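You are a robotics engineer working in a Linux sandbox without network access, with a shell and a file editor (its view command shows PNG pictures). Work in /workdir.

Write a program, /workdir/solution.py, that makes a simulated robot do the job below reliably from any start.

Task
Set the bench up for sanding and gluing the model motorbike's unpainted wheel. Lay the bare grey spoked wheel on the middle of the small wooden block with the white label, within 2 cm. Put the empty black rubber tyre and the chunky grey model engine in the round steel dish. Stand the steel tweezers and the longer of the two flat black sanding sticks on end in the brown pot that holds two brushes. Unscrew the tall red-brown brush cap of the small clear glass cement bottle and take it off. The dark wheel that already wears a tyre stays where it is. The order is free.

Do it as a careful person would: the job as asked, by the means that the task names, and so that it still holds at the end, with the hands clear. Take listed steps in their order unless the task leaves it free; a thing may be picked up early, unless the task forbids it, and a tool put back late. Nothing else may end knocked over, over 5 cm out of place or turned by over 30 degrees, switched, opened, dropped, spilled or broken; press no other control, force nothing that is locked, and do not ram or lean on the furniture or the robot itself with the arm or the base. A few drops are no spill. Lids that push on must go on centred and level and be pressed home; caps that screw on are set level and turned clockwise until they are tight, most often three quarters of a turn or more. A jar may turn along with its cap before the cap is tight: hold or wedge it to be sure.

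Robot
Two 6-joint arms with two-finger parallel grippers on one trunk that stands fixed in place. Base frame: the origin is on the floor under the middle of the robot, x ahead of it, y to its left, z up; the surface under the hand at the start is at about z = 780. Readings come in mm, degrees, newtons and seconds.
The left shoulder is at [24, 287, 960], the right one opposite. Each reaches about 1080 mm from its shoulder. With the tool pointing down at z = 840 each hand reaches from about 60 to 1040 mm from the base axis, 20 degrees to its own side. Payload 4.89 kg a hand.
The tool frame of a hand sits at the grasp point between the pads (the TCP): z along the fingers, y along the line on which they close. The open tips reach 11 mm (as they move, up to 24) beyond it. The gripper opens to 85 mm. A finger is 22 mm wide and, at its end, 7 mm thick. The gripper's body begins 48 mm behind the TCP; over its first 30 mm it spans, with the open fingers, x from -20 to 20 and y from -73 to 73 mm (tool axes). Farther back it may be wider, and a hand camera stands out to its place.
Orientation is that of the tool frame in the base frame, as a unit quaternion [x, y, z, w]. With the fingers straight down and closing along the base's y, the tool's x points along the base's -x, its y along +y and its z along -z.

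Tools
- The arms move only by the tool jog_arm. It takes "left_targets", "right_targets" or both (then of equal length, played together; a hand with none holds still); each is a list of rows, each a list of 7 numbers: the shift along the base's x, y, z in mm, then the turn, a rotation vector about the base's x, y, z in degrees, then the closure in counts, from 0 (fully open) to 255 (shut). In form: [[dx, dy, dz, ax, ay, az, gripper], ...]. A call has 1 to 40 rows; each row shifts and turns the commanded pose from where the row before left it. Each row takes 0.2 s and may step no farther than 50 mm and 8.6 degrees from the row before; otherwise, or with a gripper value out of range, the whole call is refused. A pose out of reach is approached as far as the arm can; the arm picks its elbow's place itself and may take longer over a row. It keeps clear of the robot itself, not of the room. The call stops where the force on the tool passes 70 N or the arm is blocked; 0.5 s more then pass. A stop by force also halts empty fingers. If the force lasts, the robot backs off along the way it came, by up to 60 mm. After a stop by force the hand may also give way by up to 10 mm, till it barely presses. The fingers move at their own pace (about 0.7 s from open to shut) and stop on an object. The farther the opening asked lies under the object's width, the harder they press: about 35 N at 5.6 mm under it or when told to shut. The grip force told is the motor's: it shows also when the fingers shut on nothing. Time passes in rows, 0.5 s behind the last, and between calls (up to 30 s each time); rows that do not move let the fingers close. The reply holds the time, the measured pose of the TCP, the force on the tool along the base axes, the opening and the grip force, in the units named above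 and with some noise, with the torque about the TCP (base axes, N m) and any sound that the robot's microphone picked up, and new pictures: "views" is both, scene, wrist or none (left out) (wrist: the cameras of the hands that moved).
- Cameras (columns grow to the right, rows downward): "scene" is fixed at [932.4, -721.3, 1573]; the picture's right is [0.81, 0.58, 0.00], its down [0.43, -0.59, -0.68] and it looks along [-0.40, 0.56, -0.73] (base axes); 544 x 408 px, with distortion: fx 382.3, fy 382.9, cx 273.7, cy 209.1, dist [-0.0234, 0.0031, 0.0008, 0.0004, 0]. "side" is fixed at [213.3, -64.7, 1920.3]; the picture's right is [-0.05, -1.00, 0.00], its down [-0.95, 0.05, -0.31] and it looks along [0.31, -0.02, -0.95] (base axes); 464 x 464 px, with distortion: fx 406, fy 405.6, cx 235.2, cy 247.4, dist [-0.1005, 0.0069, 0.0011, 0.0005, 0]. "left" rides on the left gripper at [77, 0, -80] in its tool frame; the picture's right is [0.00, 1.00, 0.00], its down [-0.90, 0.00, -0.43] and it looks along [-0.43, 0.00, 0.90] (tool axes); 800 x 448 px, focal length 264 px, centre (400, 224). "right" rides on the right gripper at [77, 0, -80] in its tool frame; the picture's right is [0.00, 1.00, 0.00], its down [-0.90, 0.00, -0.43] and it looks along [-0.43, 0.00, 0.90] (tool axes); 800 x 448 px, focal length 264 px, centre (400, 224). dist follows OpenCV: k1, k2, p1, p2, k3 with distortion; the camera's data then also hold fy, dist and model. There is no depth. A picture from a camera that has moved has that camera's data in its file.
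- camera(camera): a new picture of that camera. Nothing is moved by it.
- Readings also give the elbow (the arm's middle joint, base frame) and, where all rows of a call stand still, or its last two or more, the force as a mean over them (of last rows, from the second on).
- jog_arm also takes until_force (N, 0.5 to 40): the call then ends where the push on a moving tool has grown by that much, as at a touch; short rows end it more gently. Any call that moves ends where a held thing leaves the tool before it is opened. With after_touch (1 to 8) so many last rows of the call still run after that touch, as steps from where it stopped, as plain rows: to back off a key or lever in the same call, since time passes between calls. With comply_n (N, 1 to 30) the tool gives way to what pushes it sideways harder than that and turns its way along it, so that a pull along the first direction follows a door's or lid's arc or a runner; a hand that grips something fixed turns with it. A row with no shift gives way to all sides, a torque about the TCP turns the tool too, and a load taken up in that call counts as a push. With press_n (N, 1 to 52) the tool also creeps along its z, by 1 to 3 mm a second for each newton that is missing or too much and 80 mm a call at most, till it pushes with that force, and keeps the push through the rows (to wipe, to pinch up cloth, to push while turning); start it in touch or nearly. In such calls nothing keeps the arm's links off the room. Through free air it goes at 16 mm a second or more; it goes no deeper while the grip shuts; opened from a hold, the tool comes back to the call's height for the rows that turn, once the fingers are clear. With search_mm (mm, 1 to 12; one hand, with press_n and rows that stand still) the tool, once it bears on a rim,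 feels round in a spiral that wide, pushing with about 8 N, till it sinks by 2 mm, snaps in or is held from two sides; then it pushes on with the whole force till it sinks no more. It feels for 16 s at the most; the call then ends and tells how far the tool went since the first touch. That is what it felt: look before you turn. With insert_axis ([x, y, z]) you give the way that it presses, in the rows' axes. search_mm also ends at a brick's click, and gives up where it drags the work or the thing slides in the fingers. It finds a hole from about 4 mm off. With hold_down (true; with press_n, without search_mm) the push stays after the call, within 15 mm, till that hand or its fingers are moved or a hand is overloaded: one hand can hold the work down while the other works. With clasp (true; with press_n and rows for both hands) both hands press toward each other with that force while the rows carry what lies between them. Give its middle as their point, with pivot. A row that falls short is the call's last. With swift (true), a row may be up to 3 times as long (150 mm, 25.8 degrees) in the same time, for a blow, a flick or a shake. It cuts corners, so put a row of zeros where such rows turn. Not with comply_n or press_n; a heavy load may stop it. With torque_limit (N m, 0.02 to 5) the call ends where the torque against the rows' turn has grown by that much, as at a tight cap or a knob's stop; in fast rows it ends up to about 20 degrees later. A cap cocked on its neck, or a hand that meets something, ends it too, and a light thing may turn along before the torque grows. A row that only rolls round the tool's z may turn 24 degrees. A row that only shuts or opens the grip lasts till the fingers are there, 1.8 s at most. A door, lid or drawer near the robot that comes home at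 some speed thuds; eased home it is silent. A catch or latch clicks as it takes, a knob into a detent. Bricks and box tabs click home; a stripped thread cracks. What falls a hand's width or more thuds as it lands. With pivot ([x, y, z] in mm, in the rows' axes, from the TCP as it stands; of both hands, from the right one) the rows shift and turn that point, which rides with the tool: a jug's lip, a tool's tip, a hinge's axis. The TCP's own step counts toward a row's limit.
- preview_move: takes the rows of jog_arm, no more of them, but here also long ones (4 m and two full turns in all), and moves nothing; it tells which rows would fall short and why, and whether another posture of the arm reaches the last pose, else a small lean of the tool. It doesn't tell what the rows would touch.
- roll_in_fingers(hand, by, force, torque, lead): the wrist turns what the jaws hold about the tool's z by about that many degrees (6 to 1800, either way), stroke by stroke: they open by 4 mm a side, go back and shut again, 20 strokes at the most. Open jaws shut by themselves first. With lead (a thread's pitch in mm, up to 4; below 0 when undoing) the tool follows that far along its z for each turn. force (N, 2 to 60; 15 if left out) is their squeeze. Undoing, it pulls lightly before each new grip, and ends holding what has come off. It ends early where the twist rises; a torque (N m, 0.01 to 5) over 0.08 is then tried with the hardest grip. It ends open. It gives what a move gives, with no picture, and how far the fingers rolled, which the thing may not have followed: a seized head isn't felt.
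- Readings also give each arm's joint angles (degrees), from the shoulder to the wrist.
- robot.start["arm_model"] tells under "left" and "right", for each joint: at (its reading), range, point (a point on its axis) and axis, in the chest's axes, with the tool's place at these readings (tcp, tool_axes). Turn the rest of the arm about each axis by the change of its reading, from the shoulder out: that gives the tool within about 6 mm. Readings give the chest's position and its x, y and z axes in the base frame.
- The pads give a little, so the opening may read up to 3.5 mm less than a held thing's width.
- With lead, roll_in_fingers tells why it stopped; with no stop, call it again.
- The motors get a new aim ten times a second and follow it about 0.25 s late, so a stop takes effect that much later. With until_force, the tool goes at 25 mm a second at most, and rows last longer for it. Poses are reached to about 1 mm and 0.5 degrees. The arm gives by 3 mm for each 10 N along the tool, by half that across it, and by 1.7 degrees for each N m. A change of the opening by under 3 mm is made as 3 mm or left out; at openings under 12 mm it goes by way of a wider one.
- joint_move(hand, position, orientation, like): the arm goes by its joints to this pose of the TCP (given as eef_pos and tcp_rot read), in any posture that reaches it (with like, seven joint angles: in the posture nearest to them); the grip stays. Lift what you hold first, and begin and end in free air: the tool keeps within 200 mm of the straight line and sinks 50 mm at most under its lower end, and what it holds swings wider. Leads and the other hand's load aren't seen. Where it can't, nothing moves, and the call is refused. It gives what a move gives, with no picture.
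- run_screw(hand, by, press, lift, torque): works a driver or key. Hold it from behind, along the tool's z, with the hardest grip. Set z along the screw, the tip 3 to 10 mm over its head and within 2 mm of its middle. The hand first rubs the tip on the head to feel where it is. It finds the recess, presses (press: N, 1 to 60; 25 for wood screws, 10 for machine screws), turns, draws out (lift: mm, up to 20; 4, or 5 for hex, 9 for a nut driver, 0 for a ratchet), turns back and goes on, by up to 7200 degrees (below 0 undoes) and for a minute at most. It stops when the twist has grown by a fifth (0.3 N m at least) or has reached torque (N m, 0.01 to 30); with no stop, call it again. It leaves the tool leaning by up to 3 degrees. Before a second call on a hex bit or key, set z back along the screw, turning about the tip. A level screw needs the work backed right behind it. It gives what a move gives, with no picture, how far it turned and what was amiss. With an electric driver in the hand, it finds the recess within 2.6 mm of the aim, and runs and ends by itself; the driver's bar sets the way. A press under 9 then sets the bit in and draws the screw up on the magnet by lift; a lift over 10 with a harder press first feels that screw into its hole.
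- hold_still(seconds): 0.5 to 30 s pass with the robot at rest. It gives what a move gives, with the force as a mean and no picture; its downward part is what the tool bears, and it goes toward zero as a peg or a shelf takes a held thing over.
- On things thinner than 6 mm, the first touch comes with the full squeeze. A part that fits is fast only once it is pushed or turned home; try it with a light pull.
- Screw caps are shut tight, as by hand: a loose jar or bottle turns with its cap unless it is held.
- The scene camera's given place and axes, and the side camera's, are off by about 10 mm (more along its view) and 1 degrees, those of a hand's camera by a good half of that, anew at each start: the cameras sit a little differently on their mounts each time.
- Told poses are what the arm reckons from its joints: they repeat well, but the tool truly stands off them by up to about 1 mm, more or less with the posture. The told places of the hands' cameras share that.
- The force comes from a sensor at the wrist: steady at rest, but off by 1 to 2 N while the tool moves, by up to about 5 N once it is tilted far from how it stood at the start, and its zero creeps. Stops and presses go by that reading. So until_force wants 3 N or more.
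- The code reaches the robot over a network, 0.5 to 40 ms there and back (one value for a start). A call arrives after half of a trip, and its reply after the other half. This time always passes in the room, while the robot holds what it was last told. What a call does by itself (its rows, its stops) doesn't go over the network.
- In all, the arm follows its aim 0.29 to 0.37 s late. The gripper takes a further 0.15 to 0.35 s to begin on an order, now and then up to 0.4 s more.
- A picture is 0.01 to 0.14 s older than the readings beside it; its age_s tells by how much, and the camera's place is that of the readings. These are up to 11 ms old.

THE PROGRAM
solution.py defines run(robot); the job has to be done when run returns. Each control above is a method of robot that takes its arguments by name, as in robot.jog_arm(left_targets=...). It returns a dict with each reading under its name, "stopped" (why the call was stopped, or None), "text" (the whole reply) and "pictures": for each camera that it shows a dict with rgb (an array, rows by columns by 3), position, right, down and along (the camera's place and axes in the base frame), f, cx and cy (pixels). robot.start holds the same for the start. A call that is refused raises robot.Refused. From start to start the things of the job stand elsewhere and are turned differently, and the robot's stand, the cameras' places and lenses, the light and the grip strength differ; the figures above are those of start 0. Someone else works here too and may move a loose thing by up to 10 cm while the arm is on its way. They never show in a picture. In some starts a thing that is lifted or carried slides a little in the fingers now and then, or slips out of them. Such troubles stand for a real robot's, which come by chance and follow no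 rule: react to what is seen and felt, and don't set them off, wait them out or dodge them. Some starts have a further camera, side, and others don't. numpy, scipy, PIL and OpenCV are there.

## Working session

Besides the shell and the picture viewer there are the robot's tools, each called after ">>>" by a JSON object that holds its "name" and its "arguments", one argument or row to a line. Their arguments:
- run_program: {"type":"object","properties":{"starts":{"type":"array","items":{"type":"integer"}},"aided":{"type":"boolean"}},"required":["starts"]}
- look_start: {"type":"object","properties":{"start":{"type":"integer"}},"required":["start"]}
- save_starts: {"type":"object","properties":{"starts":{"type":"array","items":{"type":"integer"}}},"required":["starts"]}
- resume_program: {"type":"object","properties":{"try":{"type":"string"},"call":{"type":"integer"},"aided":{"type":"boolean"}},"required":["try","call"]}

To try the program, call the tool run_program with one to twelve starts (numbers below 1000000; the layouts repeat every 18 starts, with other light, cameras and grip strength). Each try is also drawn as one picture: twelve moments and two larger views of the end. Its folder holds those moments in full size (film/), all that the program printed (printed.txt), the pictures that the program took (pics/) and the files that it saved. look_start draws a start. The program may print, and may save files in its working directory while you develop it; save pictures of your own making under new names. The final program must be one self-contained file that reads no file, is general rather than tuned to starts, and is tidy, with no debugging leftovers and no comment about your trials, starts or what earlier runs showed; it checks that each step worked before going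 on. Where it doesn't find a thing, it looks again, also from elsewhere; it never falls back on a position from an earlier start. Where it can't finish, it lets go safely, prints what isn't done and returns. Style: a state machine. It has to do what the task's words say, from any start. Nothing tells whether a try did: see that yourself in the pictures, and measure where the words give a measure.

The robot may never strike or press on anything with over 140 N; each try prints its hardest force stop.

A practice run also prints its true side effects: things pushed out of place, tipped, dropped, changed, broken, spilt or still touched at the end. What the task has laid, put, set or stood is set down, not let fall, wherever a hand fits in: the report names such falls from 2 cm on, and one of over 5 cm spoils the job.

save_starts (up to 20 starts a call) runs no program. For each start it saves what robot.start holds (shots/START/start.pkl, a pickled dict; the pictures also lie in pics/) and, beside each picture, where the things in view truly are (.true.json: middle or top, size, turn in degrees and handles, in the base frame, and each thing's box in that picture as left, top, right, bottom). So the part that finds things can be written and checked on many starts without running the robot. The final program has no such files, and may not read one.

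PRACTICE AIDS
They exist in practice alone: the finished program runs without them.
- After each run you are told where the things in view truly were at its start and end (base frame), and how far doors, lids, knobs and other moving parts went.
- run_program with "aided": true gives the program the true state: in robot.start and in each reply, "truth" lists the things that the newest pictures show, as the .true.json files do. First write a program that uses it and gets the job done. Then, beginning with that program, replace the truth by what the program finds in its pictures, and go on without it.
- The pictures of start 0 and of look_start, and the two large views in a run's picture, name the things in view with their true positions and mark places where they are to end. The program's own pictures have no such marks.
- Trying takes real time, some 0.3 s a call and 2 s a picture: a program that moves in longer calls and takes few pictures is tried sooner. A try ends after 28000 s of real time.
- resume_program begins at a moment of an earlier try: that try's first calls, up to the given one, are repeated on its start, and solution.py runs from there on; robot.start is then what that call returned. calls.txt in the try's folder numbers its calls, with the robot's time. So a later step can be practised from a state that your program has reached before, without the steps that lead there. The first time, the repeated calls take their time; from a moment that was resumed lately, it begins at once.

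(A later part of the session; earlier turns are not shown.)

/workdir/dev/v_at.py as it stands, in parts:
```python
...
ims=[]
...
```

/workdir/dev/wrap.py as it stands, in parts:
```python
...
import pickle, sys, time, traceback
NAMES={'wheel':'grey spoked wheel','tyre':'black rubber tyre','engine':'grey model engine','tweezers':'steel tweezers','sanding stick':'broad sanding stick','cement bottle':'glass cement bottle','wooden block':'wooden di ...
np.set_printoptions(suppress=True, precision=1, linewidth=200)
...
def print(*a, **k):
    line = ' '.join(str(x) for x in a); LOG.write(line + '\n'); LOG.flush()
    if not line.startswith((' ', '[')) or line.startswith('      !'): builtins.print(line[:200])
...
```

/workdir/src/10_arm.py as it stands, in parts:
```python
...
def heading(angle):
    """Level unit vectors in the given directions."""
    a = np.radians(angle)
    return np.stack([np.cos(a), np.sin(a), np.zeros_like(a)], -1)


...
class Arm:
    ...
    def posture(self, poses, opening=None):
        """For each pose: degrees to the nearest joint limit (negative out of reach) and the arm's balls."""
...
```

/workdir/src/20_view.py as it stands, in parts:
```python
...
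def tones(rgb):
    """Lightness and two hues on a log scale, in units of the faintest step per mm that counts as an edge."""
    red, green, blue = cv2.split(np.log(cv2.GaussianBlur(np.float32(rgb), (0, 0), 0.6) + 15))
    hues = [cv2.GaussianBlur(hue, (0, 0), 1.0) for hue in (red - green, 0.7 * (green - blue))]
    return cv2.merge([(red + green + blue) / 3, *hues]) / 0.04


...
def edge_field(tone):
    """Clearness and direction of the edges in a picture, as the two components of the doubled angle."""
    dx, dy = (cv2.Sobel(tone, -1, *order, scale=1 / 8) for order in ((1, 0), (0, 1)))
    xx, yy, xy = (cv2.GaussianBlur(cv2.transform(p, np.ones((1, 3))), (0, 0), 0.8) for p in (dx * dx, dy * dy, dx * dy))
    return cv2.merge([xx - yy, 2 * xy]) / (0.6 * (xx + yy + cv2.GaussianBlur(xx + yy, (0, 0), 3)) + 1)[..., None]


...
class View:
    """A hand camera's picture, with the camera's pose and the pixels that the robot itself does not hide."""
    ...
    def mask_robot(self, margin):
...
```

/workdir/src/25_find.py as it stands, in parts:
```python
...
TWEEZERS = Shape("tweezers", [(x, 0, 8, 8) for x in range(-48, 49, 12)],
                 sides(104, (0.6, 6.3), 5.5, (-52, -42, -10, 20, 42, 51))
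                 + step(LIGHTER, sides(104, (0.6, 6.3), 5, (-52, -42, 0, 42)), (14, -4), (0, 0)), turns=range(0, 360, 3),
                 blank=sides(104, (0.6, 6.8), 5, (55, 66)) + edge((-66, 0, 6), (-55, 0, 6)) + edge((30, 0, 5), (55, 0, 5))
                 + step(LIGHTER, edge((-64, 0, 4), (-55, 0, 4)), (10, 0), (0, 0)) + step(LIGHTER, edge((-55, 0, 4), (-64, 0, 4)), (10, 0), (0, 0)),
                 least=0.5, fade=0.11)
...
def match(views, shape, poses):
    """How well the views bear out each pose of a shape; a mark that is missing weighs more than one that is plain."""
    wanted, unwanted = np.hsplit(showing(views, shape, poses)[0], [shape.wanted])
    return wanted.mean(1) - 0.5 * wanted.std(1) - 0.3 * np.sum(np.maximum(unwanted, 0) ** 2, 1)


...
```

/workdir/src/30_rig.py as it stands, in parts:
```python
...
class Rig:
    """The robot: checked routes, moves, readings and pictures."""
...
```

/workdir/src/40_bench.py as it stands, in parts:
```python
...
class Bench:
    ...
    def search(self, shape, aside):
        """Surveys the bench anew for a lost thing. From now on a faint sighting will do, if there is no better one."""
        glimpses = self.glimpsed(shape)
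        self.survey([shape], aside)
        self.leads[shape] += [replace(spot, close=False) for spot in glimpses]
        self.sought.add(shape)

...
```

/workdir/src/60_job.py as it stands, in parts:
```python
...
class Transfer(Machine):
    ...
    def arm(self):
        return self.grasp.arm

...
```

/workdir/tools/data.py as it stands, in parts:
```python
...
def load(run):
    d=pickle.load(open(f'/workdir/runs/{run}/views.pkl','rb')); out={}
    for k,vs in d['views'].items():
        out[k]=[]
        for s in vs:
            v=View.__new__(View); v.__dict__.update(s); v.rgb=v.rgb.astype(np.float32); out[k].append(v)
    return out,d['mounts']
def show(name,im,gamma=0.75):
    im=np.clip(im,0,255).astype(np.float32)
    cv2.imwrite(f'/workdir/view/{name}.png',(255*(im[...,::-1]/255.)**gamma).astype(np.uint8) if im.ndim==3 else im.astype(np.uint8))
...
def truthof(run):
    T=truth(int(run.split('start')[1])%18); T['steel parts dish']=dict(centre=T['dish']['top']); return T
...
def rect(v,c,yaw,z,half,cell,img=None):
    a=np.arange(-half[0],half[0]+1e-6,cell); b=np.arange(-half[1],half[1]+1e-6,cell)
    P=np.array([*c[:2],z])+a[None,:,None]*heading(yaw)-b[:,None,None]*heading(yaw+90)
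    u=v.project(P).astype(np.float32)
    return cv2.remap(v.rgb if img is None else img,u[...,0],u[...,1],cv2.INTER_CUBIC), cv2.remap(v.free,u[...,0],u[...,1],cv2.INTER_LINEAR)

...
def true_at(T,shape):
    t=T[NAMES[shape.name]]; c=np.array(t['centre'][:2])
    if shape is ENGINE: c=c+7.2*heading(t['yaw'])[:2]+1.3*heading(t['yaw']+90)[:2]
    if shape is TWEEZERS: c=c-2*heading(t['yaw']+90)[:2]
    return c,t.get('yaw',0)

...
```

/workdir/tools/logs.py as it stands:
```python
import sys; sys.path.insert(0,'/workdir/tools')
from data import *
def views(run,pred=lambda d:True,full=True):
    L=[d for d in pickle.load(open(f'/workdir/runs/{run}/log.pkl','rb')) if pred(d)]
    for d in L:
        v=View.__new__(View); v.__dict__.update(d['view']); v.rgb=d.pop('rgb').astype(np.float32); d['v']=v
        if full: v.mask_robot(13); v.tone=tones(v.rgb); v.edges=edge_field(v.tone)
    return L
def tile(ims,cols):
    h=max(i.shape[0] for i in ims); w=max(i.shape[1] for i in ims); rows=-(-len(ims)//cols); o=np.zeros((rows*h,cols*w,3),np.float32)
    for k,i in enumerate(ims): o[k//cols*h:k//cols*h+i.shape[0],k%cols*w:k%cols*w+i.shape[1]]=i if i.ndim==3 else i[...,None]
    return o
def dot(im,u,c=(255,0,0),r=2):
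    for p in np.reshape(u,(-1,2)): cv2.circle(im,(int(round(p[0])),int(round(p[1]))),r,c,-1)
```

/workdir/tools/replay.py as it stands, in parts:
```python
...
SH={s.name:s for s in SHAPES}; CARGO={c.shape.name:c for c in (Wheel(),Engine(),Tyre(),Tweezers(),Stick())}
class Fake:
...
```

```bash
cd /workdir && sed -n '1,/start:sanding/p' runs/033_start152/log.txt | cut -c1-190
```

```text
[0 t0 r0] survey:
      lamp [ 842.2  417.1 1167.1] true None mounts {'left': array([ 0. , -0.3,  0. ,  3.7,  3.1, -8.1]), 'right': array([ 0.4,  0.1, -0.5, -0.4,  2. , -7.3])}
      wheel: [639. -73.]0.57 [938. -89.]0.29 [929. -40.]0.27 [742.  51.]0.26 [753.  54.]0.23 [761. 217.]0.21 [936. 254.]0.20 [1065.  -42.]0.20 
      tyre: [886. 122.]0.85 [940. 245.]0.55 [933. -46.]0.28 [1061.  -52.]0.25 [1000. -261.]0.23 [980. 370.]0.21 [824. 211.]0.20 [488. 165.]0.18 
      engine: [754.  60.]0.62 [1003. -257.]0.48 [878. 114.]0.33 [1056.    8.]0.32 [ 936. -500.]0.30 [933. -85.]0.26 [1095. -102.]0.22 [930. -97.]0.20 
      tweezers: [795. -93.]0.57 [517. 132.]0.46 [474. 194.]0.45 [ 827. -443.]0.45 [ 858. -241.]0.44 [767. 524.]0.43 [735. 536.]0.41 [ 968. -118.]0.39 
      sanding stick: [ 902. -300.]0.50 [1020.  145.]0.31 [692. 219.]0.30 [ 904. -320.]0.29 [957. 210.]0.26 [693. 239.]0.26 [796. 277.]0.23 [938. 197.]0.22 
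      cement bottle: [ 929. -188.]0.54 [ 904. -478.]0.40 [ 979. -256.]0.30 [ 949. -259.]0.29 [1080. -268.]0.13 [1080. -220.]0.13 [652. 506.]0.12 [ 338. -309.]0.10 
      wooden block: [546. 179.]0.86 [449. 210.]0.33 [1017.  -40.]0.25 [ 982. -392.]0.24 [ 985. -393.]0.24 [1020. -206.]0.22 [982.  45.]0.20 [1005.  -63.]0.20 
      steel dish: [439. -47.]0.65 [1008. -146.]0.19 [1003.  -68.]0.16 [1055. -356.]0.16 [953. 336.]0.15 [ 948. -358.]0.15 [1001. -144.]0.13 [947. 223.]0.12 
      brush pot: [ 361. -299.]0.52 [1005. -334.]0.16 [944. -94.]0.12 [933. 340.]0.11 [ 244. -146.]0.10 [885. 240.]0.10 [ 663. -364.]0.10 [ 967. -185.]0.10 
[85 t101 r264] start:wheel
      look wooden block at [546.3 179.4]: [546. 178.]0.83c
      located wooden block [546.2 177.6 780.8] -108 s 0.83 
      look wheel at [639.4 -72.6]: [640. -74.]0.54c
      located wheel [639.9 -74.1 781.1] 0 s 0.54 
      grasp left [639.9 -74.1 803.7 -60.    0. ]
[109 t154 r323] approach:wheel
[117 t170 r342] take:wheel
      feel 11.5 at [642.8 -73.1 798.4 -59.7  -0.1]
      squeeze 55.7 17.5
[123 t180 r367] carry:wheel
      located wooden block [546.2 177.6 780.8] -108 s 0.83 
      seat [546.2 177.6 819.4 -40.    0. ] off [0. 0. 0.] m 10.7
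[128 t185 r375] set_down:wheel
      feel 14.3 at [546.3 177.4 824.7 -40.2  -0.1]
set_down: the wheel has left the fingers
[129 t187 r378] recover:wheel
[131 t190 r380] find_fallen:wheel
      located wooden block [546.2 177.6 780.8] -108 s 0.83 
      look wheel at [546.3 177.4]: [676. 177.]0.46 [546. 307.]0.46 [416. 177.]0.46 [546.  47.]0.46 [546. 180.]0.80c [547. 179.]0.80c [548. 180.]0.51c
      located wheel [546.3 179.6 796.2] 0 s 0.80 
[143 t198 r398] start:wheel
      located wooden block [546.2 177.6 780.8] -108 s 0.83 
      located wheel [546.3 179.6 796.2] 0 s 0.80 
      grasp left [548.9 178.9 821.  -15.  -15. ]
[143 t198 r399] approach:wheel
[149 t209 r409] take:wheel
      feel 9.4 at [548.8 179.1 814.1 -14.8 -14.6]
      squeeze 56.3 18.8
[155 t219 r421] carry:wheel
      located wooden block [546.2 177.6 780.8] -108 s 0.83 
      seat [548.8 176.6 821.6 -20.  -15. ] off [0. 0. 0.] m 11.1
[160 t223 r428] set_down:wheel
      feel 8.2 at [548.8 176.8 820.8 -20.2 -15.1]
[163 t229 r436] check_place:wheel
      look wooden block at [546.2 177.6]: [676. 178.]0.50 [546. 308.]0.50 [416. 178.]0.50 [546.  48.]0.50 [546. 179.]0.84c
      located wooden block [546.2 179.3 779.9] -108 s 0.84 
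      in_place wheel True [ 0. -1. 17.]0.80
[175 t236 r462] start:engine
      look steel dish at [438.6 -46.6]: [439. -46.]0.69c
      located steel dish [438.7 -45.6 780.5] 0 s 0.69 
      look engine at [754.3  60.2]: [1003. -257.]0.48 [878. 114.]0.33 [1056.    8.]0.32 [755.  61.]0.66c
      located engine [754.8  60.7 783.5] 32 s 0.66 
      grasp right [754.8  60.7 816.3  31.6   0. ]
[199 t268 r507] approach:engine
[207 t284 r525] take:engine
      feel 10.4 at [755.   59.7 805.4  31.6  -0.1]
      squeeze 26.4 18.8
[214 t295 r546] carry:engine
      located steel dish [438.7 -45.6 780.5] 0 s 0.69 
      seat [450.9 -54.7 827.3  30.    0. ] off [  7.  -12.1   0. ] m 11.0
[219 t301 r556] set_down:engine
      feel 9.4 at [451.4 -55.4 827.6  30.3  -0. ]
[222 t307 r565] check_place:engine
      look steel dish at [438.7 -45.6]: [569. -46.]0.40 [439.  84.]0.40 [309. -46.]0.40 [ 439. -176.]0.40 [439. -47.]0.66c
      located steel dish [439.2 -46.6 780.5] 0 s 0.66 
      in_place engine True [ 11. -10.  15.]0.76
[234 t314 r585] start:tyre
      located steel dish [439.2 -46.6 780.5] 0 s 0.66 
      look tyre at [886.  122.4]: [940. 245.]0.55 [886. 122.]0.86c
      located tyre [886.5 121.5 782.6] 0 s 0.86 
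      grasp left [886.5 121.5 804.  -60.    0. ]
[246 t334 r615] approach:tyre
[254 t351 r633] take:tyre
      feel 11.6 at [887.  122.1 799.5 -60.   -0.1]
      squeeze 47.3 6.6
[260 t360 r662] carry:tyre
      located steel dish [439.2 -46.6 780.5] 0 s 0.66 
      seat [435.7 -40.5 815.9 -60.    0. ] off [-3.5  6.1  0. ] m 8.4
[265 t367 r691] set_down:tyre
      feel 27.8 at [435.7 -40.9 834.7 -59.9  -0. ]
[268 t374 r712] check_place:tyre
      look steel dish at [439.2 -46.6]: [569. -47.]0.40 [439.  83.]0.40 [309. -47.]0.40 [ 439. -177.]0.40 [439. -46.]0.69c [439. -46.]0.69c
      located steel dish [438.8 -45.7 780.1] 0 s 0.69 
      in_place tyre True [-4.  8. 15.]0.35
[280 t381 r733] start:tweezers
      look brush pot at [ 361.4 -299.1]: [1005. -334.]0.16 [ 362. -297.]0.53c
      located brush pot [ 362.1 -297.4  780.4] -78 s 0.53 
      look tweezers at [795.4 -93.5]: [517. 132.]0.46 [474. 194.]0.45 [ 827. -443.]0.45 [ 858. -241.]0.44 [767. 524.]0.43 [735. 536.]0.41 [ 968. -118.]0.39 [801. -96.]0.49c [801. -87.]0.48c 
      look tweezers at [516.9 131.7]: [801. -96.]0.49c [801. -87.]0.48c [ 827. -443.]0.45 [ 858. -241.]0.44 [767. 524.]0.43 [735. 536.]0.41 [932.  59.]0.41 [ 968. -118.]0.39 [475. 199.]0.44 
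      look tweezers at [ 826.6 -443. ]: [801. -96.]0.49c [801. -87.]0.48c [545. 123.]0.41c [516. 132.]0.40c [ 858. -241.]0.44 [475. 199.]0.44 [767. 524.]0.43 [735. 536.]0.41 [932.  59.]0.41 
      look tweezers at [ 873.1 -272.3]: [801. -96.]0.49c [801. -87.]0.48c [ 827. -424.]0.42c [ 825. -468.]0.42c [545. 123.]0.41c [ 819. -502.]0.40c [516. 132.]0.40c [475. 199.]0.44 [767. 524
      look tweezers at [474.9 198.7]: [801. -96.]0.49c [801. -87.]0.48c [ 827. -424.]0.42c [ 825. -468.]0.42c [545. 123.]0.41c [ 819. -502.]0.40c [516. 132.]0.40c [ 855. -241.]0.38c [ 873. -
      located tweezers [475.1 198.4 778. ] -112 s 0.51 
      grasp left [491.4 238.9 806.3  68.1 -30. ]
[356 t478 r897] approach:tweezers
[362 t494 r913] take:tweezers
      feel 28.0 at [490.5 238.2 822.6  68.  -29.9]
new: a finger came down on something beside the tweezers
[363 t495 r915] recover:tweezers
[365 t498 r920] start:tweezers
      located brush pot [ 362.1 -297.4  780.4] -78 s 0.53 
      look tweezers at [475.1 198.4]: [605. 198.]0.50 [475. 328.]0.50 [345. 198.]0.50 [475.  68.]0.50 [801. -96.]0.49 [801. -87.]0.48 [767. 524.]0.43 [ 827. -424.]0.42 [ 825. -468.]0.42 [735
      look tweezers at [605.1 198.4]: [475. 198.]0.51c [476. 201.]0.50c [482. 200.]0.36cF [475. 328.]0.50 [345. 198.]0.50 [475.  68.]0.50 [801. -96.]0.49 [801. -87.]0.48 [767. 524.]0.43 [519
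      look tweezers at [475.1 328.4]: [475. 198.]0.51c [476. 201.]0.50c [482. 200.]0.36cF [345. 198.]0.50 [475.  68.]0.50 [801. -96.]0.49 [801. -87.]0.48 [767. 524.]0.43 [519. 131.]0.42 [ 82
      look tweezers at [345.1 198.4]: [475. 198.]0.51c [476. 201.]0.50c [482. 200.]0.36cF [475.  68.]0.50 [801. -96.]0.49 [801. -87.]0.48 [767. 524.]0.43 [519. 131.]0.42 [ 827. -424.]0.42 [ 
      look tweezers at [475.1  68.4]: [475. 198.]0.51c [476. 201.]0.50c [482. 200.]0.36cF [801. -96.]0.49 [801. -87.]0.48 [767. 524.]0.43 [ 827. -424.]0.42 [ 825. -468.]0.42 [735. 536.]0.41 
      look tweezers at [800.7 -96.3]: [475. 198.]0.51c [476. 201.]0.50c [482. 200.]0.36cF [767. 524.]0.43 [ 827. -424.]0.42 [ 825. -468.]0.42 [735. 536.]0.41 [ 835. -373.]0.41 [932.  59.]0.4
      located tweezers [475.3 198.  778. ] -112 s 0.51 
      grasp left [ 458.9  157.6  806.3 -112.1  -30. ]
[437 t602 r1131] approach:tweezers
[443 t620 r1149] take:tweezers
      feel 27.1 at [ 458.2  157.1  821.7 -111.9  -30. ]
new: a finger came down on something beside the tweezers
[444 t621 r1151] recover:tweezers
[446 t623 r1155] start:tweezers
      located brush pot [ 362.1 -297.4  780.4] -78 s 0.53 
      look tweezers at [475.3 198. ]: [605. 198.]0.50 [475. 328.]0.50 [345. 198.]0.50 [475.  68.]0.50 [796. -90.]0.49 [798. -95.]0.49 [813. -74.]0.47 [767. 524.]0.43 [ 827. -424.]0.42 [ 825.
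      look tweezers at [605.3 198. ]: [476. 199.]0.50c [475. 197.]0.50c [475. 328.]0.50 [345. 198.]0.50 [475.  68.]0.50 [796. -90.]0.49 [798. -95.]0.49 [813. -74.]0.47 [517. 132.]0.43 [517. 
      look tweezers at [475.3 328. ]: [476. 199.]0.50c [475. 197.]0.50c [345. 198.]0.50 [475.  68.]0.50 [796. -90.]0.49 [798. -95.]0.49 [813. -74.]0.47 [595. 280.]0.45 [517. 132.]0.43 [514. 
      look tweezers at [345.3 198. ]: [476. 199.]0.50c [475. 197.]0.50c [475.  68.]0.50 [796. -90.]0.49 [798. -95.]0.49 [813. -74.]0.47 [595. 280.]0.45 [517. 132.]0.43 [514. 133.]0.43 [517. 
      look tweezers at [475.3  68. ]: [476. 199.]0.50c [475. 197.]0.50c [796. -90.]0.49 [798. -95.]0.49 [813. -74.]0.47 [595. 280.]0.45 [767. 524.]0.43 [ 827. -424.]0.42 [ 825. -468.]0.42 [7
      look tweezers at [795.5 -90.4]: [476. 199.]0.50c [475. 197.]0.50c [543. 124.]0.48 [595. 280.]0.45 [767. 524.]0.43 [ 827. -424.]0.42 [ 825. -468.]0.42 [735. 536.]0.41 [ 835. -373.]0.41 
      located tweezers [796.6 -91.8 779.9] 51 s 0.56 
      grasp left [ 769.3 -125.7  808.2 -128.9  -30. ]
[520 t746 r1388] approach:tweezers
approach: the tweezers is no longer where it was
[526 t769 r1409] recover:tweezers
[528 t771 r1410] start:tweezers
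      located brush pot [ 362.1 -297.4  780.4] -78 s 0.53 
      look tweezers at [796.6 -91.8]: [927. -92.]0.50 [797.  38.]0.50 [667. -92.]0.50 [ 797. -222.]0.50 [476. 199.]0.49 [475. 197.]0.49 [543. 124.]0.48 [595. 280.]0.45 [767. 524.]0.43 [ 827.
      look tweezers at [926.6 -91.8]: [798. -87.]0.55c [798. -92.]0.50c [797.  38.]0.50 [667. -92.]0.50 [ 797. -222.]0.50 [476. 199.]0.49 [475. 197.]0.49 [543. 124.]0.48 [595. 280.]0.45 [767
      look tweezers at [998.8   3. ]: [798. -87.]0.55c [798. -92.]0.50c [797.  38.]0.50 [667. -92.]0.50 [ 797. -222.]0.50 [476. 199.]0.49 [475. 197.]0.49 [543. 124.]0.48 [595. 280.]0.45 [767
      look tweezers at [796.6  38.2]: [798. -87.]0.55c [798. -92.]0.50c [1003.    2.]0.42c [1001.    3.]0.42cF [1004.    5.]0.40cF [667. -92.]0.50 [ 797. -222.]0.50 [476. 199.]0.49 [475. 197
      look tweezers at [666.6 -91.8]: [798. -87.]0.55c [798. -92.]0.50c [1003.    2.]0.42c [1001.    3.]0.42cF [1004.    5.]0.40cF [ 797. -222.]0.50 [476. 199.]0.49 [475. 197.]0.49 [543. 124
      look tweezers at [ 796.6 -221.8]: [798. -87.]0.55c [798. -92.]0.50c [1003.    2.]0.42c [1001.    3.]0.42cF [1004.    5.]0.40cF [476. 199.]0.49 [475. 197.]0.49 [543. 124.]0.48 [931. 158
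      located tweezers [798.4 -86.7 787.4] 50 s 0.55 
      grasp left [ 770.5 -120.2  815.7 -129.8  -30. ]
[602 t885 r1615] approach:tweezers
[610 t910 r1637] take:tweezers
      feel 6.2 at [ 769.7 -122.9  809.5 -129.8  -30.2]
      squeeze 3.5 31.7
[614 t916 r1654] carry:tweezers
      located brush pot [ 362.1 -297.4  780.4] -78 s 0.53 
      seat [ 350.4 -294.6  888.2 -143.    51.8] off [-21.5  -4.6   9. ] m 4.1
[619 t924 r1670] set_down:tweezers
      feel 6.3 at [ 350.7 -295.6  885.5 -143.1   52. ]
[622 t933 r1684] check_place:tweezers
      look brush pot at [ 362.1 -297.4]: [ 492. -297.]0.29 [ 362. -167.]0.29 [ 232. -297.]0.29 [ 362. -427.]0.29 [1005. -334.]0.16 [ 360. -298.]0.46c
      located brush pot [ 359.6 -298.   779. ] -86 s 0.46 
      in_place tweezers True [  5. -42.  85.]0.27
[634 t941 r1714] start:sanding stick
```

```bash
cd /workdir && grep -B24 "out of reach" runs/033_start151/replies.txt | grep "==\|right_eef\|right_joint\|out of" | cut -c1-150; grep -A22 "out of reach" runs/033_start151/replies.txt | grep "right_eef\|right_joint a"; cat > dev/t_151.py <<'EOF'
import sys; sys.path.insert(0,'/workdir/tools')
from replay import *
rig=Rig(Fake(7)); arm=rig.right; print(arm.base)
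def detail(pose,o):
    slack,c,r=arm.posture(pose,o); c=c[0]
    own=np.linalg.norm(c[:-16,None]-c[None,-13:],axis=-1)-r[:-16,None]-r[-13:]
    i,j=np.unravel_index(np.argmin(own),own.shape)
    print(np.array(pose),'own',own.min().round(),i,j,'per hand ball to shoulder',own[:,8].round(),'wrist', (np.linalg.norm(c[-16:-12,None]-c[None,-5:],axis=-1)-r[-16:-12,None]-r[-5:]).min(1).round())
    return c,r
for z in (1000,960,930,912): c,r=detail([285.3,-384.7,z,-62.8,43.4],21)
print(np.column_stack([c,r]))
for z in (1030,970,913): detail([306.5,-426,z,117.2,55.4],21)
for z in (1000,940,887): detail([251,-332.2,z,-74.6,53.8],3.5)
for z in (1026,1000): detail([260.8,-376.7,z,111.4,51.8],3.5)
for z in (1000,974,887): detail([287,-426.2,z,85.7,54.4],3.5)
detail([186.9,-356.9,972.9,25.7,-29.9],40)
EOF
python3 dev/t_151.py
```

```text
right_joint angles: [16.1, -40.1, 0.0, 149.4, 119.9, 132.3, 74.3]
== 337 jog_arm set_down:sanding stick
right_eef_pos: [285.8, -384.1, 921.3]
right_joint angles: [16.3, -28.3, 0.0, 158.8, 140.9, 132.3, 74.6]
right hand out of reach, approached as far as the arm can: row 21 (row 21: the arm would meet the robot's body; short by 4.0 mm and 0.0 degrees)
right_joint angles: [16.9, -40.3, 0.0, 149.3, 118.8, 132.4, 75.9]
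== 350 jog_arm set_down:sanding stick
right_eef_pos: [283.7, -382.6, 919.5]
right_joint angles: [16.9, -28.2, 0.0, 159.0, 140.6, 132.4, 76.0]
right hand out of reach, approached as far as the arm can: row 21 (row 21: the arm would meet the robot's body; short by 4.0 mm and 0.0 degrees)
right_joint angles: [15.2, -42.4, 0.0, 150.2, 118.7, 132.2, 73.7]
== 363 jog_arm set_down:sanding stick
right_eef_pos: [278.8, -390.3, 930.3]
right_joint angles: [15.2, -33.0, 0.0, 158.7, 136.7, 132.2, 73.7]
right hand out of reach, approached as far as the arm can: row 18 (row 18: the arm would meet the robot's body; short by 3.0 mm and 0.0 degrees)
right_eef_pos: [286.1, -384.6, 996.4]
right_joint angles: [16.2, -40.0, 0.0, 149.6, 120.1, 132.3, 74.5]
right_eef_pos: [283.4, -382.5, 998.6]
right_joint angles: [17.0, -40.4, 0.0, 149.1, 118.5, 132.4, 76.0]
right_eef_pos: [278.9, -390.4, 999.8]
right_joint angles: [15.3, -42.7, 0.0, 150.0, 118.5, 132.3, 73.9]
[  59.9 -420.1  959.9]
[ 285.3 -384.7 1000.   -62.8   43.4] own 54.0 10 0 per hand ball to shoulder [200. 222. 193. 215. 171. 203. 140. 215. 160. 182. 153. 162. 167. 202. 127.] wrist [ 92. 139. 108. 137.]
[ 285.3 -384.7  960.   -62.8   43.4] own 54.0 10 0 per hand ball to shoulder [199. 220. 190. 212. 164. 198. 127. 205. 149. 171. 135. 139. 139. 185. 120.] wrist [ 61. 111.  79. 113.]
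[ 285.3 -384.7  930.   -62.8   43.4] own 54.0 10 0 per hand ball to shoulder [201. 223. 191. 213. 164. 197. 122. 201. 144. 167. 125. 124. 119. 176. 120.] wrist [40. 89. 60. 97.]
[ 285.3 -384.7  912.   -62.8   43.4] own 54.0 10 0 per hand ball to shoulder [204. 226. 193. 215. 165. 198. 121. 200. 143. 166. 121. 116. 109. 171. 122.] wrist [28. 77. 49. 89.]
[[ 274.8 -400.3  902.4   13. ]
 [ 304.1 -385.2  902.4   13. ]
 [ 269.4 -389.9  914.7   13. ]
 [ 298.8 -374.9  914.7   13. ]
 [ 255.7 -378.5  932.2   22. ]
 [ 297.5 -357.   932.2   22. ]
 [ 216.4 -364.5  964.3   23. ]
 [ 308.9 -316.9  964.3   23. ]
 [ 249.3 -347.6  964.3   27. ]
 [ 276.  -333.8  964.3   27. ]
 [ 244.5 -305.3 1006.5   42. ]
 [ 227.2 -271.6 1046.4   42. ]
 [ 209.3 -236.8 1087.8   58. ]
 [ 268.5 -351.9 1010.6   23. ]
 [ 227.3 -271.8  926.9   21. ]
 [ 114.8 -264.4 1070.2   48. ]
 [ 162.1 -250.6 1079.    45. ]
 [ 134.2 -330.7 1070.2   45. ]
 [ 154.7 -400.7 1070.2   50. ]
 [-118.7 -472.3 1342.    65. ]
 [-157.4 -339.8 1342.    70. ]
 [ -72.6 -458.8 1295.8   47. ]
 [ -26.5 -445.4 1249.6   47. ]
 [  19.6 -431.9 1203.4   47. ]
 [  65.7 -418.4 1157.2   47. ]
 [ 111.7 -404.9 1111.    47. ]
 [  21.2 -287.6  959.9   66. ]
 [ -14.5 -298.1 1036.3   62. ]
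 [ -50.3 -308.5 1112.7   62. ]
 [ -86.  -319.  1189.2   62. ]
 [-121.7 -329.4 1265.6   62. ]]
[ 306.5 -426.  1030.   117.2   55.4] own 66.0 12 0 per hand ball to shoulder [104.  88. 118. 104. 133. 115. 184. 151. 164. 154. 199. 252. 291. 185. 209.] wrist [235. 260. 245. 262.]
[ 306.5 -426.   970.   117.2   55.4] own 66.0 12 0 per hand ball to shoulder [ 93.  76. 105.  89. 117.  98. 166. 130. 145. 134. 176. 227. 265. 155. 203.] wrist [213. 240. 224. 242.]
[ 306.5 -426.   913.   117.2   55.4] own 66.0 12 0 per hand ball to shoulder [101.  85. 110.  95. 118.  98. 161. 124. 139. 128. 164. 212. 247. 138. 209.] wrist [191. 225. 203. 223.]
[ 251.  -332.2 1000.   -74.6   53.8] own 32.0 13 0 per hand ball to shoulder [196. 210. 192. 207. 173. 201. 137. 235. 168. 196. 177. 197. 209. 204. 177.] wrist [157. 190. 170. 192.]
[ 251.  -332.2  940.   -74.6   53.8] own 32.0 13 0 per hand ball to shoulder [195. 209. 189. 204. 167. 196. 123. 225. 155. 185. 158. 172. 181. 183. 176.] wrist [121. 159. 136. 161.]
[ 251.  -332.2  887.   -74.6   53.8] own 32.0 13 0 per hand ball to shoulder [205. 219. 198. 212. 173. 201. 124. 226. 156. 186. 152. 160. 163. 174. 187.] wrist [ 94. 139. 109. 138.]
[ 260.8 -376.7 1026.   111.4   51.8] own 25.0 1 8 per hand ball to shoulder [ 35.  25.  48.  39.  63.  48. 119.  81.  96.  84. 129. 182. 222. 123. 132.] wrist [199. 217. 210. 230.]
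[ 260.8 -376.7 1000.   111.4   51.8] own 13.0 1 8 per hand ball to shoulder [ 24.  13.  36.  26.  50.  34. 107.  65.  82.  69. 114. 167. 206. 104. 127.] wrist [184. 203. 196. 216.]
[ 287.  -426.2 1000.    85.7   54.4] own 25.0 1 8 per hand ball to shoulder [ 39.  25.  46.  33.  56.  34. 112.  51.  82.  64. 106. 156. 194. 103. 114.] wrist [177. 193. 189. 210.]
[ 287.  -426.2  974.    85.7   54.4] own 20.0 1 8 per hand ball to shoulder [ 34.  20.  40.  26.  48.  25. 103.  38.  71.  52.  93. 142. 179.  86. 112.] wrist [163. 179. 176. 198.]
[ 287.  -426.2  887.    85.7   54.4] own 29.0 7 8 per hand ball to shoulder [ 60.  48.  59.  47.  57.  34.  97.  29.  64.  44.  72. 114. 146.  53. 128.] wrist [116. 141. 130. 157.]
[ 186.9 -356.9  972.9   25.7  -29.9] own 34.0 1 8 per hand ball to shoulder [ 79.  34.  84.  40.  90.  39. 126.  58.  94.  74. 112. 158. 193. 121. 101.] wrist [159. 183. 171. 194.]
```

```bash
cd /workdir && cat dev/v_at.py dev/t_find.py; cat > dev/v_tw.py <<'EOF'
import sys; sys.path.insert(0,'/workdir/tools')
from replay import *
run='033_start152'; ims=[]
L=views(run,lambda d:d['tag']=='start:tweezers' and d['call']<360)
print([(d['call'],d['v'].eye.round()) for d in L])
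for c,yaw,ds in (((797,-87),50,L[4:8]),((475,198),-112,L[-4:])):
    for d in ds: ims.append(rect(d['v'],c,yaw,788,(80,30),0.3)[0])
show('a',tile(ims,2),0.8)
EOF
python3 dev/v_tw.py
```

```text
import sys; sys.path.insert(0,'/workdir/tools')
from logs import *
ims=[]
for a in sys.argv[1:]:
    run,lo,hi,name=a.split(':'); n=0
    for d in views(run,lambda d:int(lo)<=d['call']<=int(hi),False)[:4]:
        t=d['truth'][NAMES[{'t':'tweezers','s':'sanding stick','e':'engine','y':'tyre','w':'wheel'}[name]]]; u=d['v'].project(np.array(t['centre'])).round().astype(int)
        im=np.pad(d['v'].rgb,((130,130),(130,130),(0,0)))[max(u[1],0):,max(u[0],0):][:260,:260]; ims.append(cv2.resize(im,(390,390),interpolation=cv2.INTER_CUBIC))
show('a',tile(ims,4),0.7)
import sys,os; os.environ['OMP_NUM_THREADS']=os.environ['OPENBLAS_NUM_THREADS']='1'; sys.path.insert(0,'tools')
from data import *
import multiprocessing as mp
cv2.setNumThreads(1)
mode=sys.argv[1]; only=[a for a in sys.argv[2:] if a!='-v']
shapes=[sh for sh in SHAPES if not only or any(o in sh.name for o in only)]
def one(run):
    V,M=loadc(run,['survey'] if mode=='survey' else [NAMES[s.name] for s in shapes]); T=truthof(run); t0=time.time(); out={}
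    if mode=='survey': sc=Scan(V['survey'],Grid(130,-600,480,600,2.0))
    for sh in shapes:
        c,yaw=true_at(T,sh); n=NAMES[sh.name]
        if mode=='close':
            if n not in V: continue
            sc=Scan(V[n],Grid.around(c,143.5,1.5))
        foot=780 if sh in (BLOCK,DISH,POT) else 782
        C=sc.search(sh,foot,100); F=sc.find(sh,foot,4,4); rank=([np.linalg.norm(f.at[:2]-c)<14 for f in C]+[True]).index(True); G=fit(sc.views,sh,Spot(np.array([*c,783]),yaw),(778,786))
        ok=[np.linalg.norm(f.at[:2]-c)<14 for f in F]
        tr=max([f for f,o in zip(F,ok) if o],key=lambda f:f.score,default=None); fa=max([f for f,o in zip(F,ok) if not o],key=lambda f:f.score,default=Spot(np.zeros(3),0))
        b=np.array(T['glass cement bottle']['centre'][:2]); d=lambda f:(f.at[:2]-c)@np.array([heading(yaw)[:2],heading(yaw+90)[:2]]).T
        out[sh.name]=([tr.score,fa.score,np.linalg.norm(tr.at[:2]-c),tr.at[2],rank] if tr else [np.nan,fa.score]+[np.nan]*3,
          f"{run[9:]:>2} "+(f"rank {rank} {tr.score:.2f} d {d(tr).round(1)} z {tr.at[2]:.1f} a {wrap(tr.turn-yaw) if sh.turnable else 0:.1f}" if tr else f'MISSED {rank}')+f" G {G.score:.2f} {d(G).round(1)}"+f" | {fa.score:.2f} {(fa.at[:2]-b).round()}",
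          showing(sc.views,sh,tr.pose)[0][0] if tr else None)
    return out,time.time()-t0
with mp.Pool(2) as p: res=p.map(one,RUNS,1)
print('time',np.mean([r[1] for r in res]).round(1))
for sh in shapes:
    rs=[r[0][sh.name] for r in res if sh.name in r[0]]; v=np.array([r[0] for r in rs])
    print(f"{sh.name:14} true {np.nanmin(v[:,0]):.2f}..{np.nanmax(v[:,0]):.2f} false {v[:,1].max():.2f} gap {np.nanmin(v[:,0]-v[:,1]):.2f} err {np.nanmean(v[:,2]):.1f}/{np.nanmax(v[:,2]):.1f} z {np.nanmean(v[:,3]):.1f} rank {np.nanmax(v[:,4])} missed {np.isnan(v[:,0]).sum()}")
    if '-v' in sys.argv:
        print('\n'.join(r[1] for r in rs)); m=np.array([r[2] for r in rs if r[2] is not None]); np.set_printoptions(linewidth=200); print(' mean',m.mean(0).round(2)); print(' min ',m.min(0).round(2))
[(285, array([ 273., -335., 1046.])), (288, array([ 293., -251., 1046.])), (291, array([ 366., -299., 1046.])), (294, array([ 345., -382., 1046.])), (297, array([717., -39., 983.])), (300, array([799., -11., 983.])), (303, array([798., -97., 984.])), (306, array([ 716., -125.,  984.])), (309, array([455.,  57., 988.])), (312, array([433., 141., 988.])), (315, array([519., 134., 988.])), (318, array([541.,  51., 988.])), (321, array([ 671., -439.,  982.])), (324, array([ 723., -370.,  982.])), (327, array([ 771., -442.,  982.])), (330, array([ 718., -510.,  982.])), (333, array([ 735., -297.,  955.])), (336, array([ 772., -219.,  955.])), (339, array([ 833., -280.,  955.])), (342, array([ 796., -357.,  955.])), (347, array([391., 246., 990.])), (350, array([469., 284., 990.])), (353, array([480., 198., 990.])), (356, array([403., 161., 990.]))]
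```

View /workdir/view/a.png

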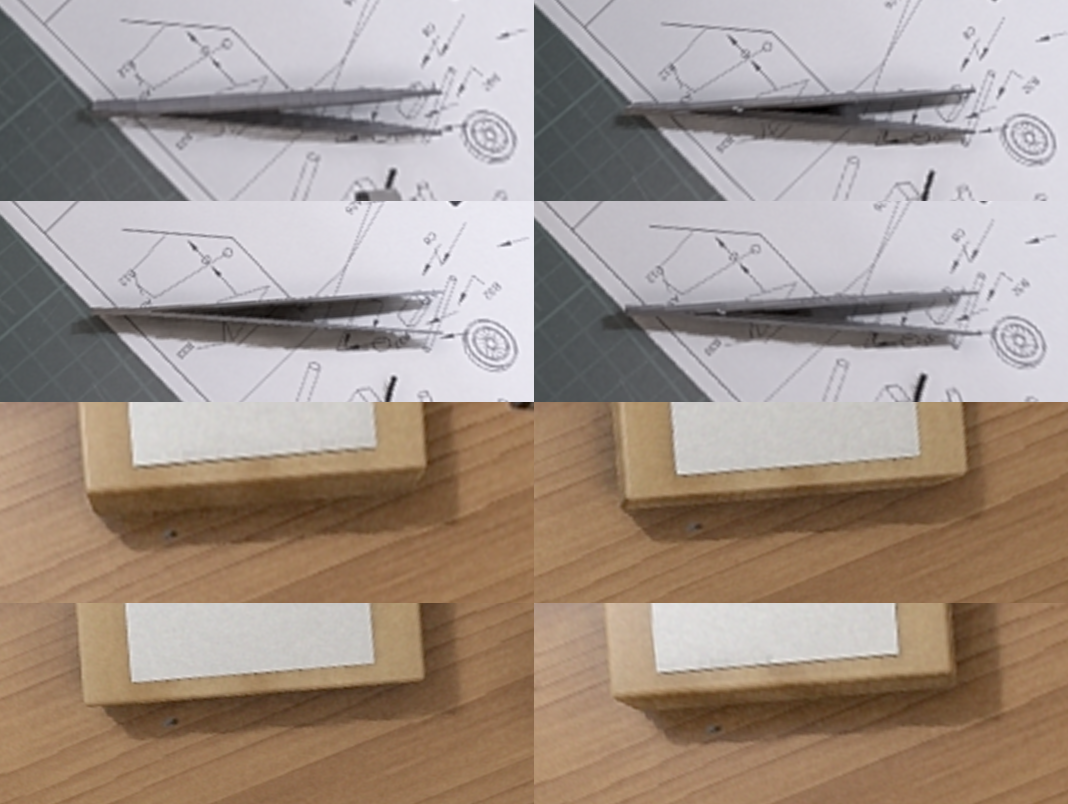

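```bash
cd /workdir && cat > dev/t_false.py <<'EOF'
import sys,glob; sys.path.insert(0,'/workdir/tools')
from replay import *
for name in sys.argv[1:]:
  print(name)
  for f in sorted(glob.glob('/workdir/runs/0[2-9]*/log.txt')):
    run=f.split('/')[-2]
    if int(run[:3])<23: continue
    T=truthof(run); c,_=true_at(T,SH[name]); b=np.array(T['glass cement bottle']['centre'][:2]); blk=np.array(T['wooden display base']['centre'][:2]); tr=[]; fa={}; n=0; sv=''
    for l in open(f):
        if re.match(rf'\[.*\] (carry:{name}|hold_bottle)',l): break
        if l.startswith(f'      {name}: ') and not sv:
            es=[(np.array(p.split(),float),float(s)) for p,s in re.findall(r'\[([^\]]*)\](\d\.\d\d)',l)]
            sv=f"{max([s for p,s in es if np.linalg.norm(p-c)<16],default=0):.2f}/{max([s for p,s in es if np.linalg.norm(p-c)>16],default=0):.2f}"
        if l.startswith(f'      look {name}'):
            n+=1
            for p,s in re.findall(r'\[([^\]]*)\](\d\.\d\d)c',l):
                p=np.array(p.split(),float); s=float(s)
                if np.linalg.norm(p-c)<16: tr.append(s)
                else: key='blk' if np.linalg.norm(p-blk)<100 else tuple(((p-b)/20).round().astype(int)*20); fa[key]=max(fa.get(key,0),s)
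    if n: print(' ',run[4:],int(run.split('start')[1])%18,'survey',sv,'looks',n,'true',max(tr,default=0),'false',[(k if k=='blk' else tuple(map(int,k)),v) for k,v in sorted(fa.items(),key=lambda kv:-kv[1])[:3]])
EOF
python3 dev/t_false.py tweezers "sanding stick"
```

```text
tweezers
  start110 2 survey 0.75/0.60 looks 1 true 0.72 false []
  start111 3 survey 0.69/0.46 looks 1 true 0.72 false []
  start112 4 survey 0.68/0.54 looks 1 true 0.78 false []
  start113 5 survey 0.54/0.53 looks 2 true 0.58 false [('blk', 0.43)]
  start114 6 survey 0.70/0.42 looks 1 true 0.71 false []
  start115 7 survey 0.75/0.44 looks 1 true 0.8 false []
  start118 10 survey 0.53/0.45 looks 1 true 0.53 false [((-280, 100), 0.47)]
  start119 11 survey 0.70/0.51 looks 2 true 0.74 false []
  start120 12 survey 0.63/0.58 looks 1 true 0.73 false []
  start121 13 survey 0.71/0.54 looks 25 true 0.69 false [((-440, -20), 0.7), ((-580, -240), 0.59)]
  start122 14 survey 0.72/0.49 looks 10 true 0.66 false [((-200, -200), 0.43), ((-200, -160), 0.43)]
  start123 15 survey 0.67/0.53 looks 11 true 0.67 false [((-260, 300), 0.72), ((-280, 300), 0.66)]
  start124 16 survey 0.62/0.56 looks 1 true 0.66 false [((-100, 220), 0.47)]
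  start125 17 survey 0.63/0.48 looks 1 true 0.59 false []
  start126 0 survey 0.72/0.49 looks 1 true 0.65 false []
  start127 1 survey 0.58/0.48 looks 7 true 0.62 false [((-260, 180), 0.74), ((-400, 180), 0.68), ((-340, 140), 0.63)]
  start128 2 survey 0.78/0.51 looks 5 true 0.79 false [((-80, -80), 0.77), ((-140, 100), 0.71), ((-160, 100), 0.69)]
  start129 3 survey 0.73/0.47 looks 6 true 0.7 false [((-500, 280), 0.8), ((-260, 200), 0.79), ((-500, -80), 0.72)]
  start130 4 survey 0.67/0.49 looks 2 true 0.78 false []
  start131 5 survey 0.00/0.53 looks 6 true 0.6 false [('blk', 0.48)]
  start132 6 survey 0.66/0.47 looks 1 true 0.69 false []
  start133 7 survey 0.72/0.48 looks 1 true 0.78 false []
  start134 8 survey 0.59/0.49 looks 3 true 0.52 false [('blk', 0.4)]
  start135 9 survey 0.69/0.57 looks 1 true 0.76 false []
  start136 10 survey 0.47/0.56 looks 3 true 0.53 false [((220, -220), 0.51), ((-280, 100), 0.47), ((-100, -200), 0.4)]
  start151 7 survey 0.72/0.53 looks 1 true 0.8 false []
  start152 8 survey 0.57/0.46 looks 23 true 0.56 false [('blk', 0.51), ((-120, 120), 0.47), ((-100, -240), 0.42)]
sanding stick
  start110 2 survey 0.53/0.26 looks 1 true 0.57 false []
  start111 3 survey 0.46/0.30 looks 1 true 0.52 false []
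  start112 4 survey 0.48/0.28 looks 1 true 0.52 false []
  start113 5 survey 0.50/0.29 looks 1 true 0.56 false []
  start114 6 survey 0.48/0.30 looks 1 true 0.52 false []
  start115 7 survey 0.45/0.29 looks 1 true 0.57 false []
  start118 10 survey 0.45/0.29 looks 1 true 0.55 false []
  start119 11 survey 0.47/0.28 looks 1 true 0.53 false []
  start120 12 survey 0.50/0.27 looks 1 true 0.58 false []
  start121 13 survey 0.45/0.49 looks 7 true 0.6 false [((-500, -20), 0.88), ((-120, 220), 0.83), ((-100, 220), 0.64)]
  start122 14 survey 0.47/0.28 looks 44 true 0.56 false [((-60, 340), 0.39), ((0, -100), 0.38), ((20, -100), 0.33)]
  start123 15 survey 0.46/0.30 looks 3 true 0.53 false [((-220, 420), 0.74), ((-120, 20), 0.62), ((-240, 400), 0.28)]
  start124 16 survey 0.50/0.28 looks 1 true 0.5 false [((-20, -140), 0.27)]
  start125 17 survey 0.51/0.34 looks 1 true 0.57 false [((-20, -140), 0.25)]
  start126 0 survey 0.52/0.31 looks 1 true 0.58 false [((-20, -140), 0.25)]
  start127 1 survey 0.46/0.30 looks 4 true 0.58 false [((-100, 140), 0.59), ((-220, 380), 0.55), ((-120, 140), 0.27)]
  start128 2 survey 0.54/0.33 looks 3 true 0.56 false [((-300, 0), 0.71), ((-280, -140), 0.67)]
  start129 3 survey 0.48/0.30 looks 4 true 0.6 false [('blk', 0.47), ((-20, -140), 0.26)]
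  start130 4 survey 0.53/0.29 looks 1 true 0.57 false []
  start131 5 survey 0.46/0.30 looks 2 true 0.58 false [((-20, -140), 0.25)]
  start132 6 survey 0.45/0.31 looks 1 true 0.52 false [((-20, -140), 0.26)]
  start133 7 survey 0.48/0.29 looks 1 true 0.59 false []
  start134 8 survey 0.46/0.28 looks 13 true 0.55 false [((-20, -140), 0.27)]
  start135 9 survey 0.53/0.28 looks 1 true 0.57 false [((-20, -140), 0.24)]
  start136 10 survey 0.45/0.29 looks 1 true 0.56 false []
  start151 7 survey 0.46/0.27 looks 1 true 0.54 false []
  start152 8 survey 0.50/0.31 looks 1 true 0.56 false [((-20, -140), 0.26)]
```

```bash
cd /workdir && cat > dev/mk_tw.py <<'EOF'
"""Collects the close looks of the tweezers search (before any take) and the surveys from logged runs."""
import sys,glob; sys.path.insert(0,'/workdir/tools')
from replay import *
out={}
for f in sorted(glob.glob('/workdir/runs/0[2-9]*/log.txt')):
    run=f.split('/')[-2]
    if int(run[:3])<24 or not os.path.exists(f.replace('log.txt','log.pkl')): continue
    txt=open(f).read(); m=re.search(r'\[(\d+) [^\]]*\] carry:tweezers',txt); end=int(m[1]) if m else 1e9
    L=views(run,lambda d:d['tag']=='start:tweezers' and d['call']<end,False); groups=[]
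    for d in L:
        g=groups[-1] if groups else []
        if g and len(g)<4 and abs(d['pose'][3]-g[0]['pose'][3])<.1 and d['call']-g[-1]['call']<4: g.append(d)
        else: groups.append([d])
    T=truthof(run); c,yaw=true_at(T,TWEEZERS); G=[]
    for g in groups:
        if len(g)<4: continue
        eye=np.mean([d['v'].eye for d in g],0); p=g[0]['pose']; centre=eye+heading(p[3])*(eye[2]-790)*np.tan(np.radians(p[4]+13))
        if eye[2]>1030 and np.linalg.norm(centre[:2]-T['brush pot']['centre'][:2])<90: continue
        if any(np.linalg.norm(centre[:2]-h[0][:2])<30 and abs(p[3]-h[2])<5 for h in G): continue
        for d in g: d['v'].rgb=d['v'].rgb.astype(np.uint8)
        G.append((centre,[vars(d['v']) for d in g],p[3]))
    out[run]=G; print(run,T['steel tweezers']['centre'],T['steel tweezers']['size'],yaw,[(g[0][:2]-c).round() for g in G],flush=True)
pickle.dump(out,open('/tmp/tw.pkl','wb'))
EOF
python3 dev/mk_tw.py | cut -c1-220; ls -la /tmp/tw.pkl
```

```text
024_start110 [775.0, 103.0, 788.0] [105.0, 7.0, 9.0] -176.0 [array([6., 2.])]
024_start111 [686.0, 26.0, 788.0] [105.0, 7.0, 9.0] -128.0 [array([-6.,  5.])]
024_start112 [616.0, 169.0, 788.0] [105.0, 7.0, 9.0] 178.0 [array([-11.,   6.])]
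025_start113 [726.0, -12.0, 788.0] [105.0, 7.0, 9.0] -155.0 [array([-3.,  3.]), array([-285.,  396.])]
025_start114 [664.0, -43.0, 788.0] [105.0, 7.0, 9.0] -150.0 [array([-10.,   7.])]
025_start115 [592.0, 45.0, 788.0] [105.0, 7.0, 9.0] 3.0 [array([-1.,  9.])]
026_start116 [797.0, -86.0, 788.0] [105.0, 7.0, 9.0] 50.0 []
026_start117 [679.0, 87.0, 788.0] [105.0, 7.0, 9.0] 92.0 []
026_start118 [556.0, -60.0, 785.0] [105.0, 7.0, 9.0] 112.0 []
027_start118 [556.0, -60.0, 785.0] [105.0, 7.0, 9.0] 112.0 [array([-1., -2.])]
027_start119 [661.0, 66.0, 788.0] [105.0, 7.0, 9.0] 75.0 [array([1., 5.]), array([ 4., -2.])]
027_start120 [684.0, 99.0, 788.0] [105.0, 7.0, 9.0] -174.0 [array([-8.,  6.])]
028_start121 [745.0, 107.0, 788.0] [105.0, 7.0, 9.0] 117.0 [array([4., 2.]), array([ 6., -3.]), array([-389., -338.]), array([-259., -338.]), array([-389., -207.]), array([-519., -336.]), array([-390., -469.])]
028_start122 [635.0, 70.0, 788.0] [105.0, 7.0, 9.0] -87.0 [array([-4.,  4.]), array([ -52., -329.])]
028_start123 [667.0, 26.0, 788.0] [105.0, 7.0, 9.0] -137.0 [array([-8.,  3.]), array([-56., 192.])]
029_start124 [661.0, 177.0, 788.0] [105.0, 7.0, 9.0] 1.0 [array([ 1., -1.])]
029_start125 [706.0, -72.0, 788.0] [105.0, 7.0, 9.0] 76.0 [array([-316., -373.]), array([ 3., -2.])]
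029_start126 [646.0, 59.0, 785.0] [105.0, 7.0, 9.0] 85.0 [array([ 3., -6.])]
030_start127 [486.0, 8.0, 785.0] [105.0, 7.0, 9.0] 52.0 [array([-4.,  4.])]
030_start128 [775.0, 103.0, 788.0] [105.0, 7.0, 9.0] -176.0 [array([ 0., -6.])]
030_start129 [686.0, 26.0, 788.0] [105.0, 7.0, 9.0] -128.0 [array([-175., -175.]), array([ 4., -6.]), array([-123.,   27.])]
031_start130 [616.0, 169.0, 788.0] [105.0, 7.0, 9.0] 178.0 [array([3., 8.])]
031_start131 [726.0, -12.0, 788.0] [105.0, 7.0, 9.0] -155.0 [array([-36., 290.]), array([-286.,  384.]), array([-301.,  477.]), array([ -7., -13.])]
031_start132 [664.0, -43.0, 788.0] [105.0, 7.0, 9.0] -150.0 [array([-4.,  1.])]
032_start133 [592.0, 45.0, 788.0] [105.0, 7.0, 9.0] 3.0 [array([-10.,  -0.])]
032_start134 [797.0, -86.0, 788.0] [105.0, 7.0, 9.0] 50.0 [array([  1., -11.]), array([-282.,  220.]), array([ -5., 322.])]
032_start135 [679.0, 87.0, 788.0] [105.0, 7.0, 9.0] 92.0 [array([7., 3.])]
033_start136 [556.0, -60.0, 785.0] [105.0, 7.0, 9.0] 112.0 [array([ 473., -301.]), array([ 169., -320.]), array([-0., -2.])]
033_start151 [592.0, 45.0, 788.0] [105.0, 7.0, 9.0] 3.0 [array([-4.,  0.])]
033_start152 [797.0, -86.0, 788.0] [105.0, 7.0, 9.0] 50.0 [array([-5., -7.]), array([-283.,  219.]), array([  24., -356.]), array([  72., -185.]), array([-322.,  288.]), array([-324.,  289.]), array([-195.,  290.]), arra
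-rw-r--r-- 1 agent agent 297800850 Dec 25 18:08 /tmp/tw.pkl
```

```bash
cd /workdir && cat > dev/tw.py <<'EOF'
import sys,os; os.environ['OMP_NUM_THREADS']=os.environ['OPENBLAS_NUM_THREADS']='1'; sys.path.insert(0,'/workdir/tools')
from replay import *
cv2.setNumThreads(1)
D=pickle.load(open('/tmp/tw.pkl','rb'))
def mk(s):
    v=View.__new__(View); v.__dict__.update(s); v.mask_robot(13); v.tone=tones(v.rgb); v.edges=edge_field(v.tone); return v
def groups(true):
    for run,G in D.items():
        c,yaw=true_at(truthof(run),TWEEZERS); n=0
        for centre,S,_ in G:
            if (np.linalg.norm(centre[:2]-c)<40)==true and not (true and n): n+=1; yield run,centre,S,c,yaw
EOF
cat > dev/v_tw2.py <<'EOF'
from tw import *
ims=[]
for run,centre,S,c,yaw in groups(True):
    if int(run.split('start')[1])%18 in map(int,sys.argv[1:]):
        for s in S:
            v=mk(s); v.rgb=v.rgb.astype(np.float32); im=rect(v,c,yaw,788,(66,20),0.4)[0]; cv2.putText(im,run[9:],(2,12),0,0.45,(255,0,0)); ims.append(im)
show('a',tile(ims,4),0.7)
EOF
cd dev && python3 v_tw2.py 10 5 8 17 1 0
```

```text
(no output)
```

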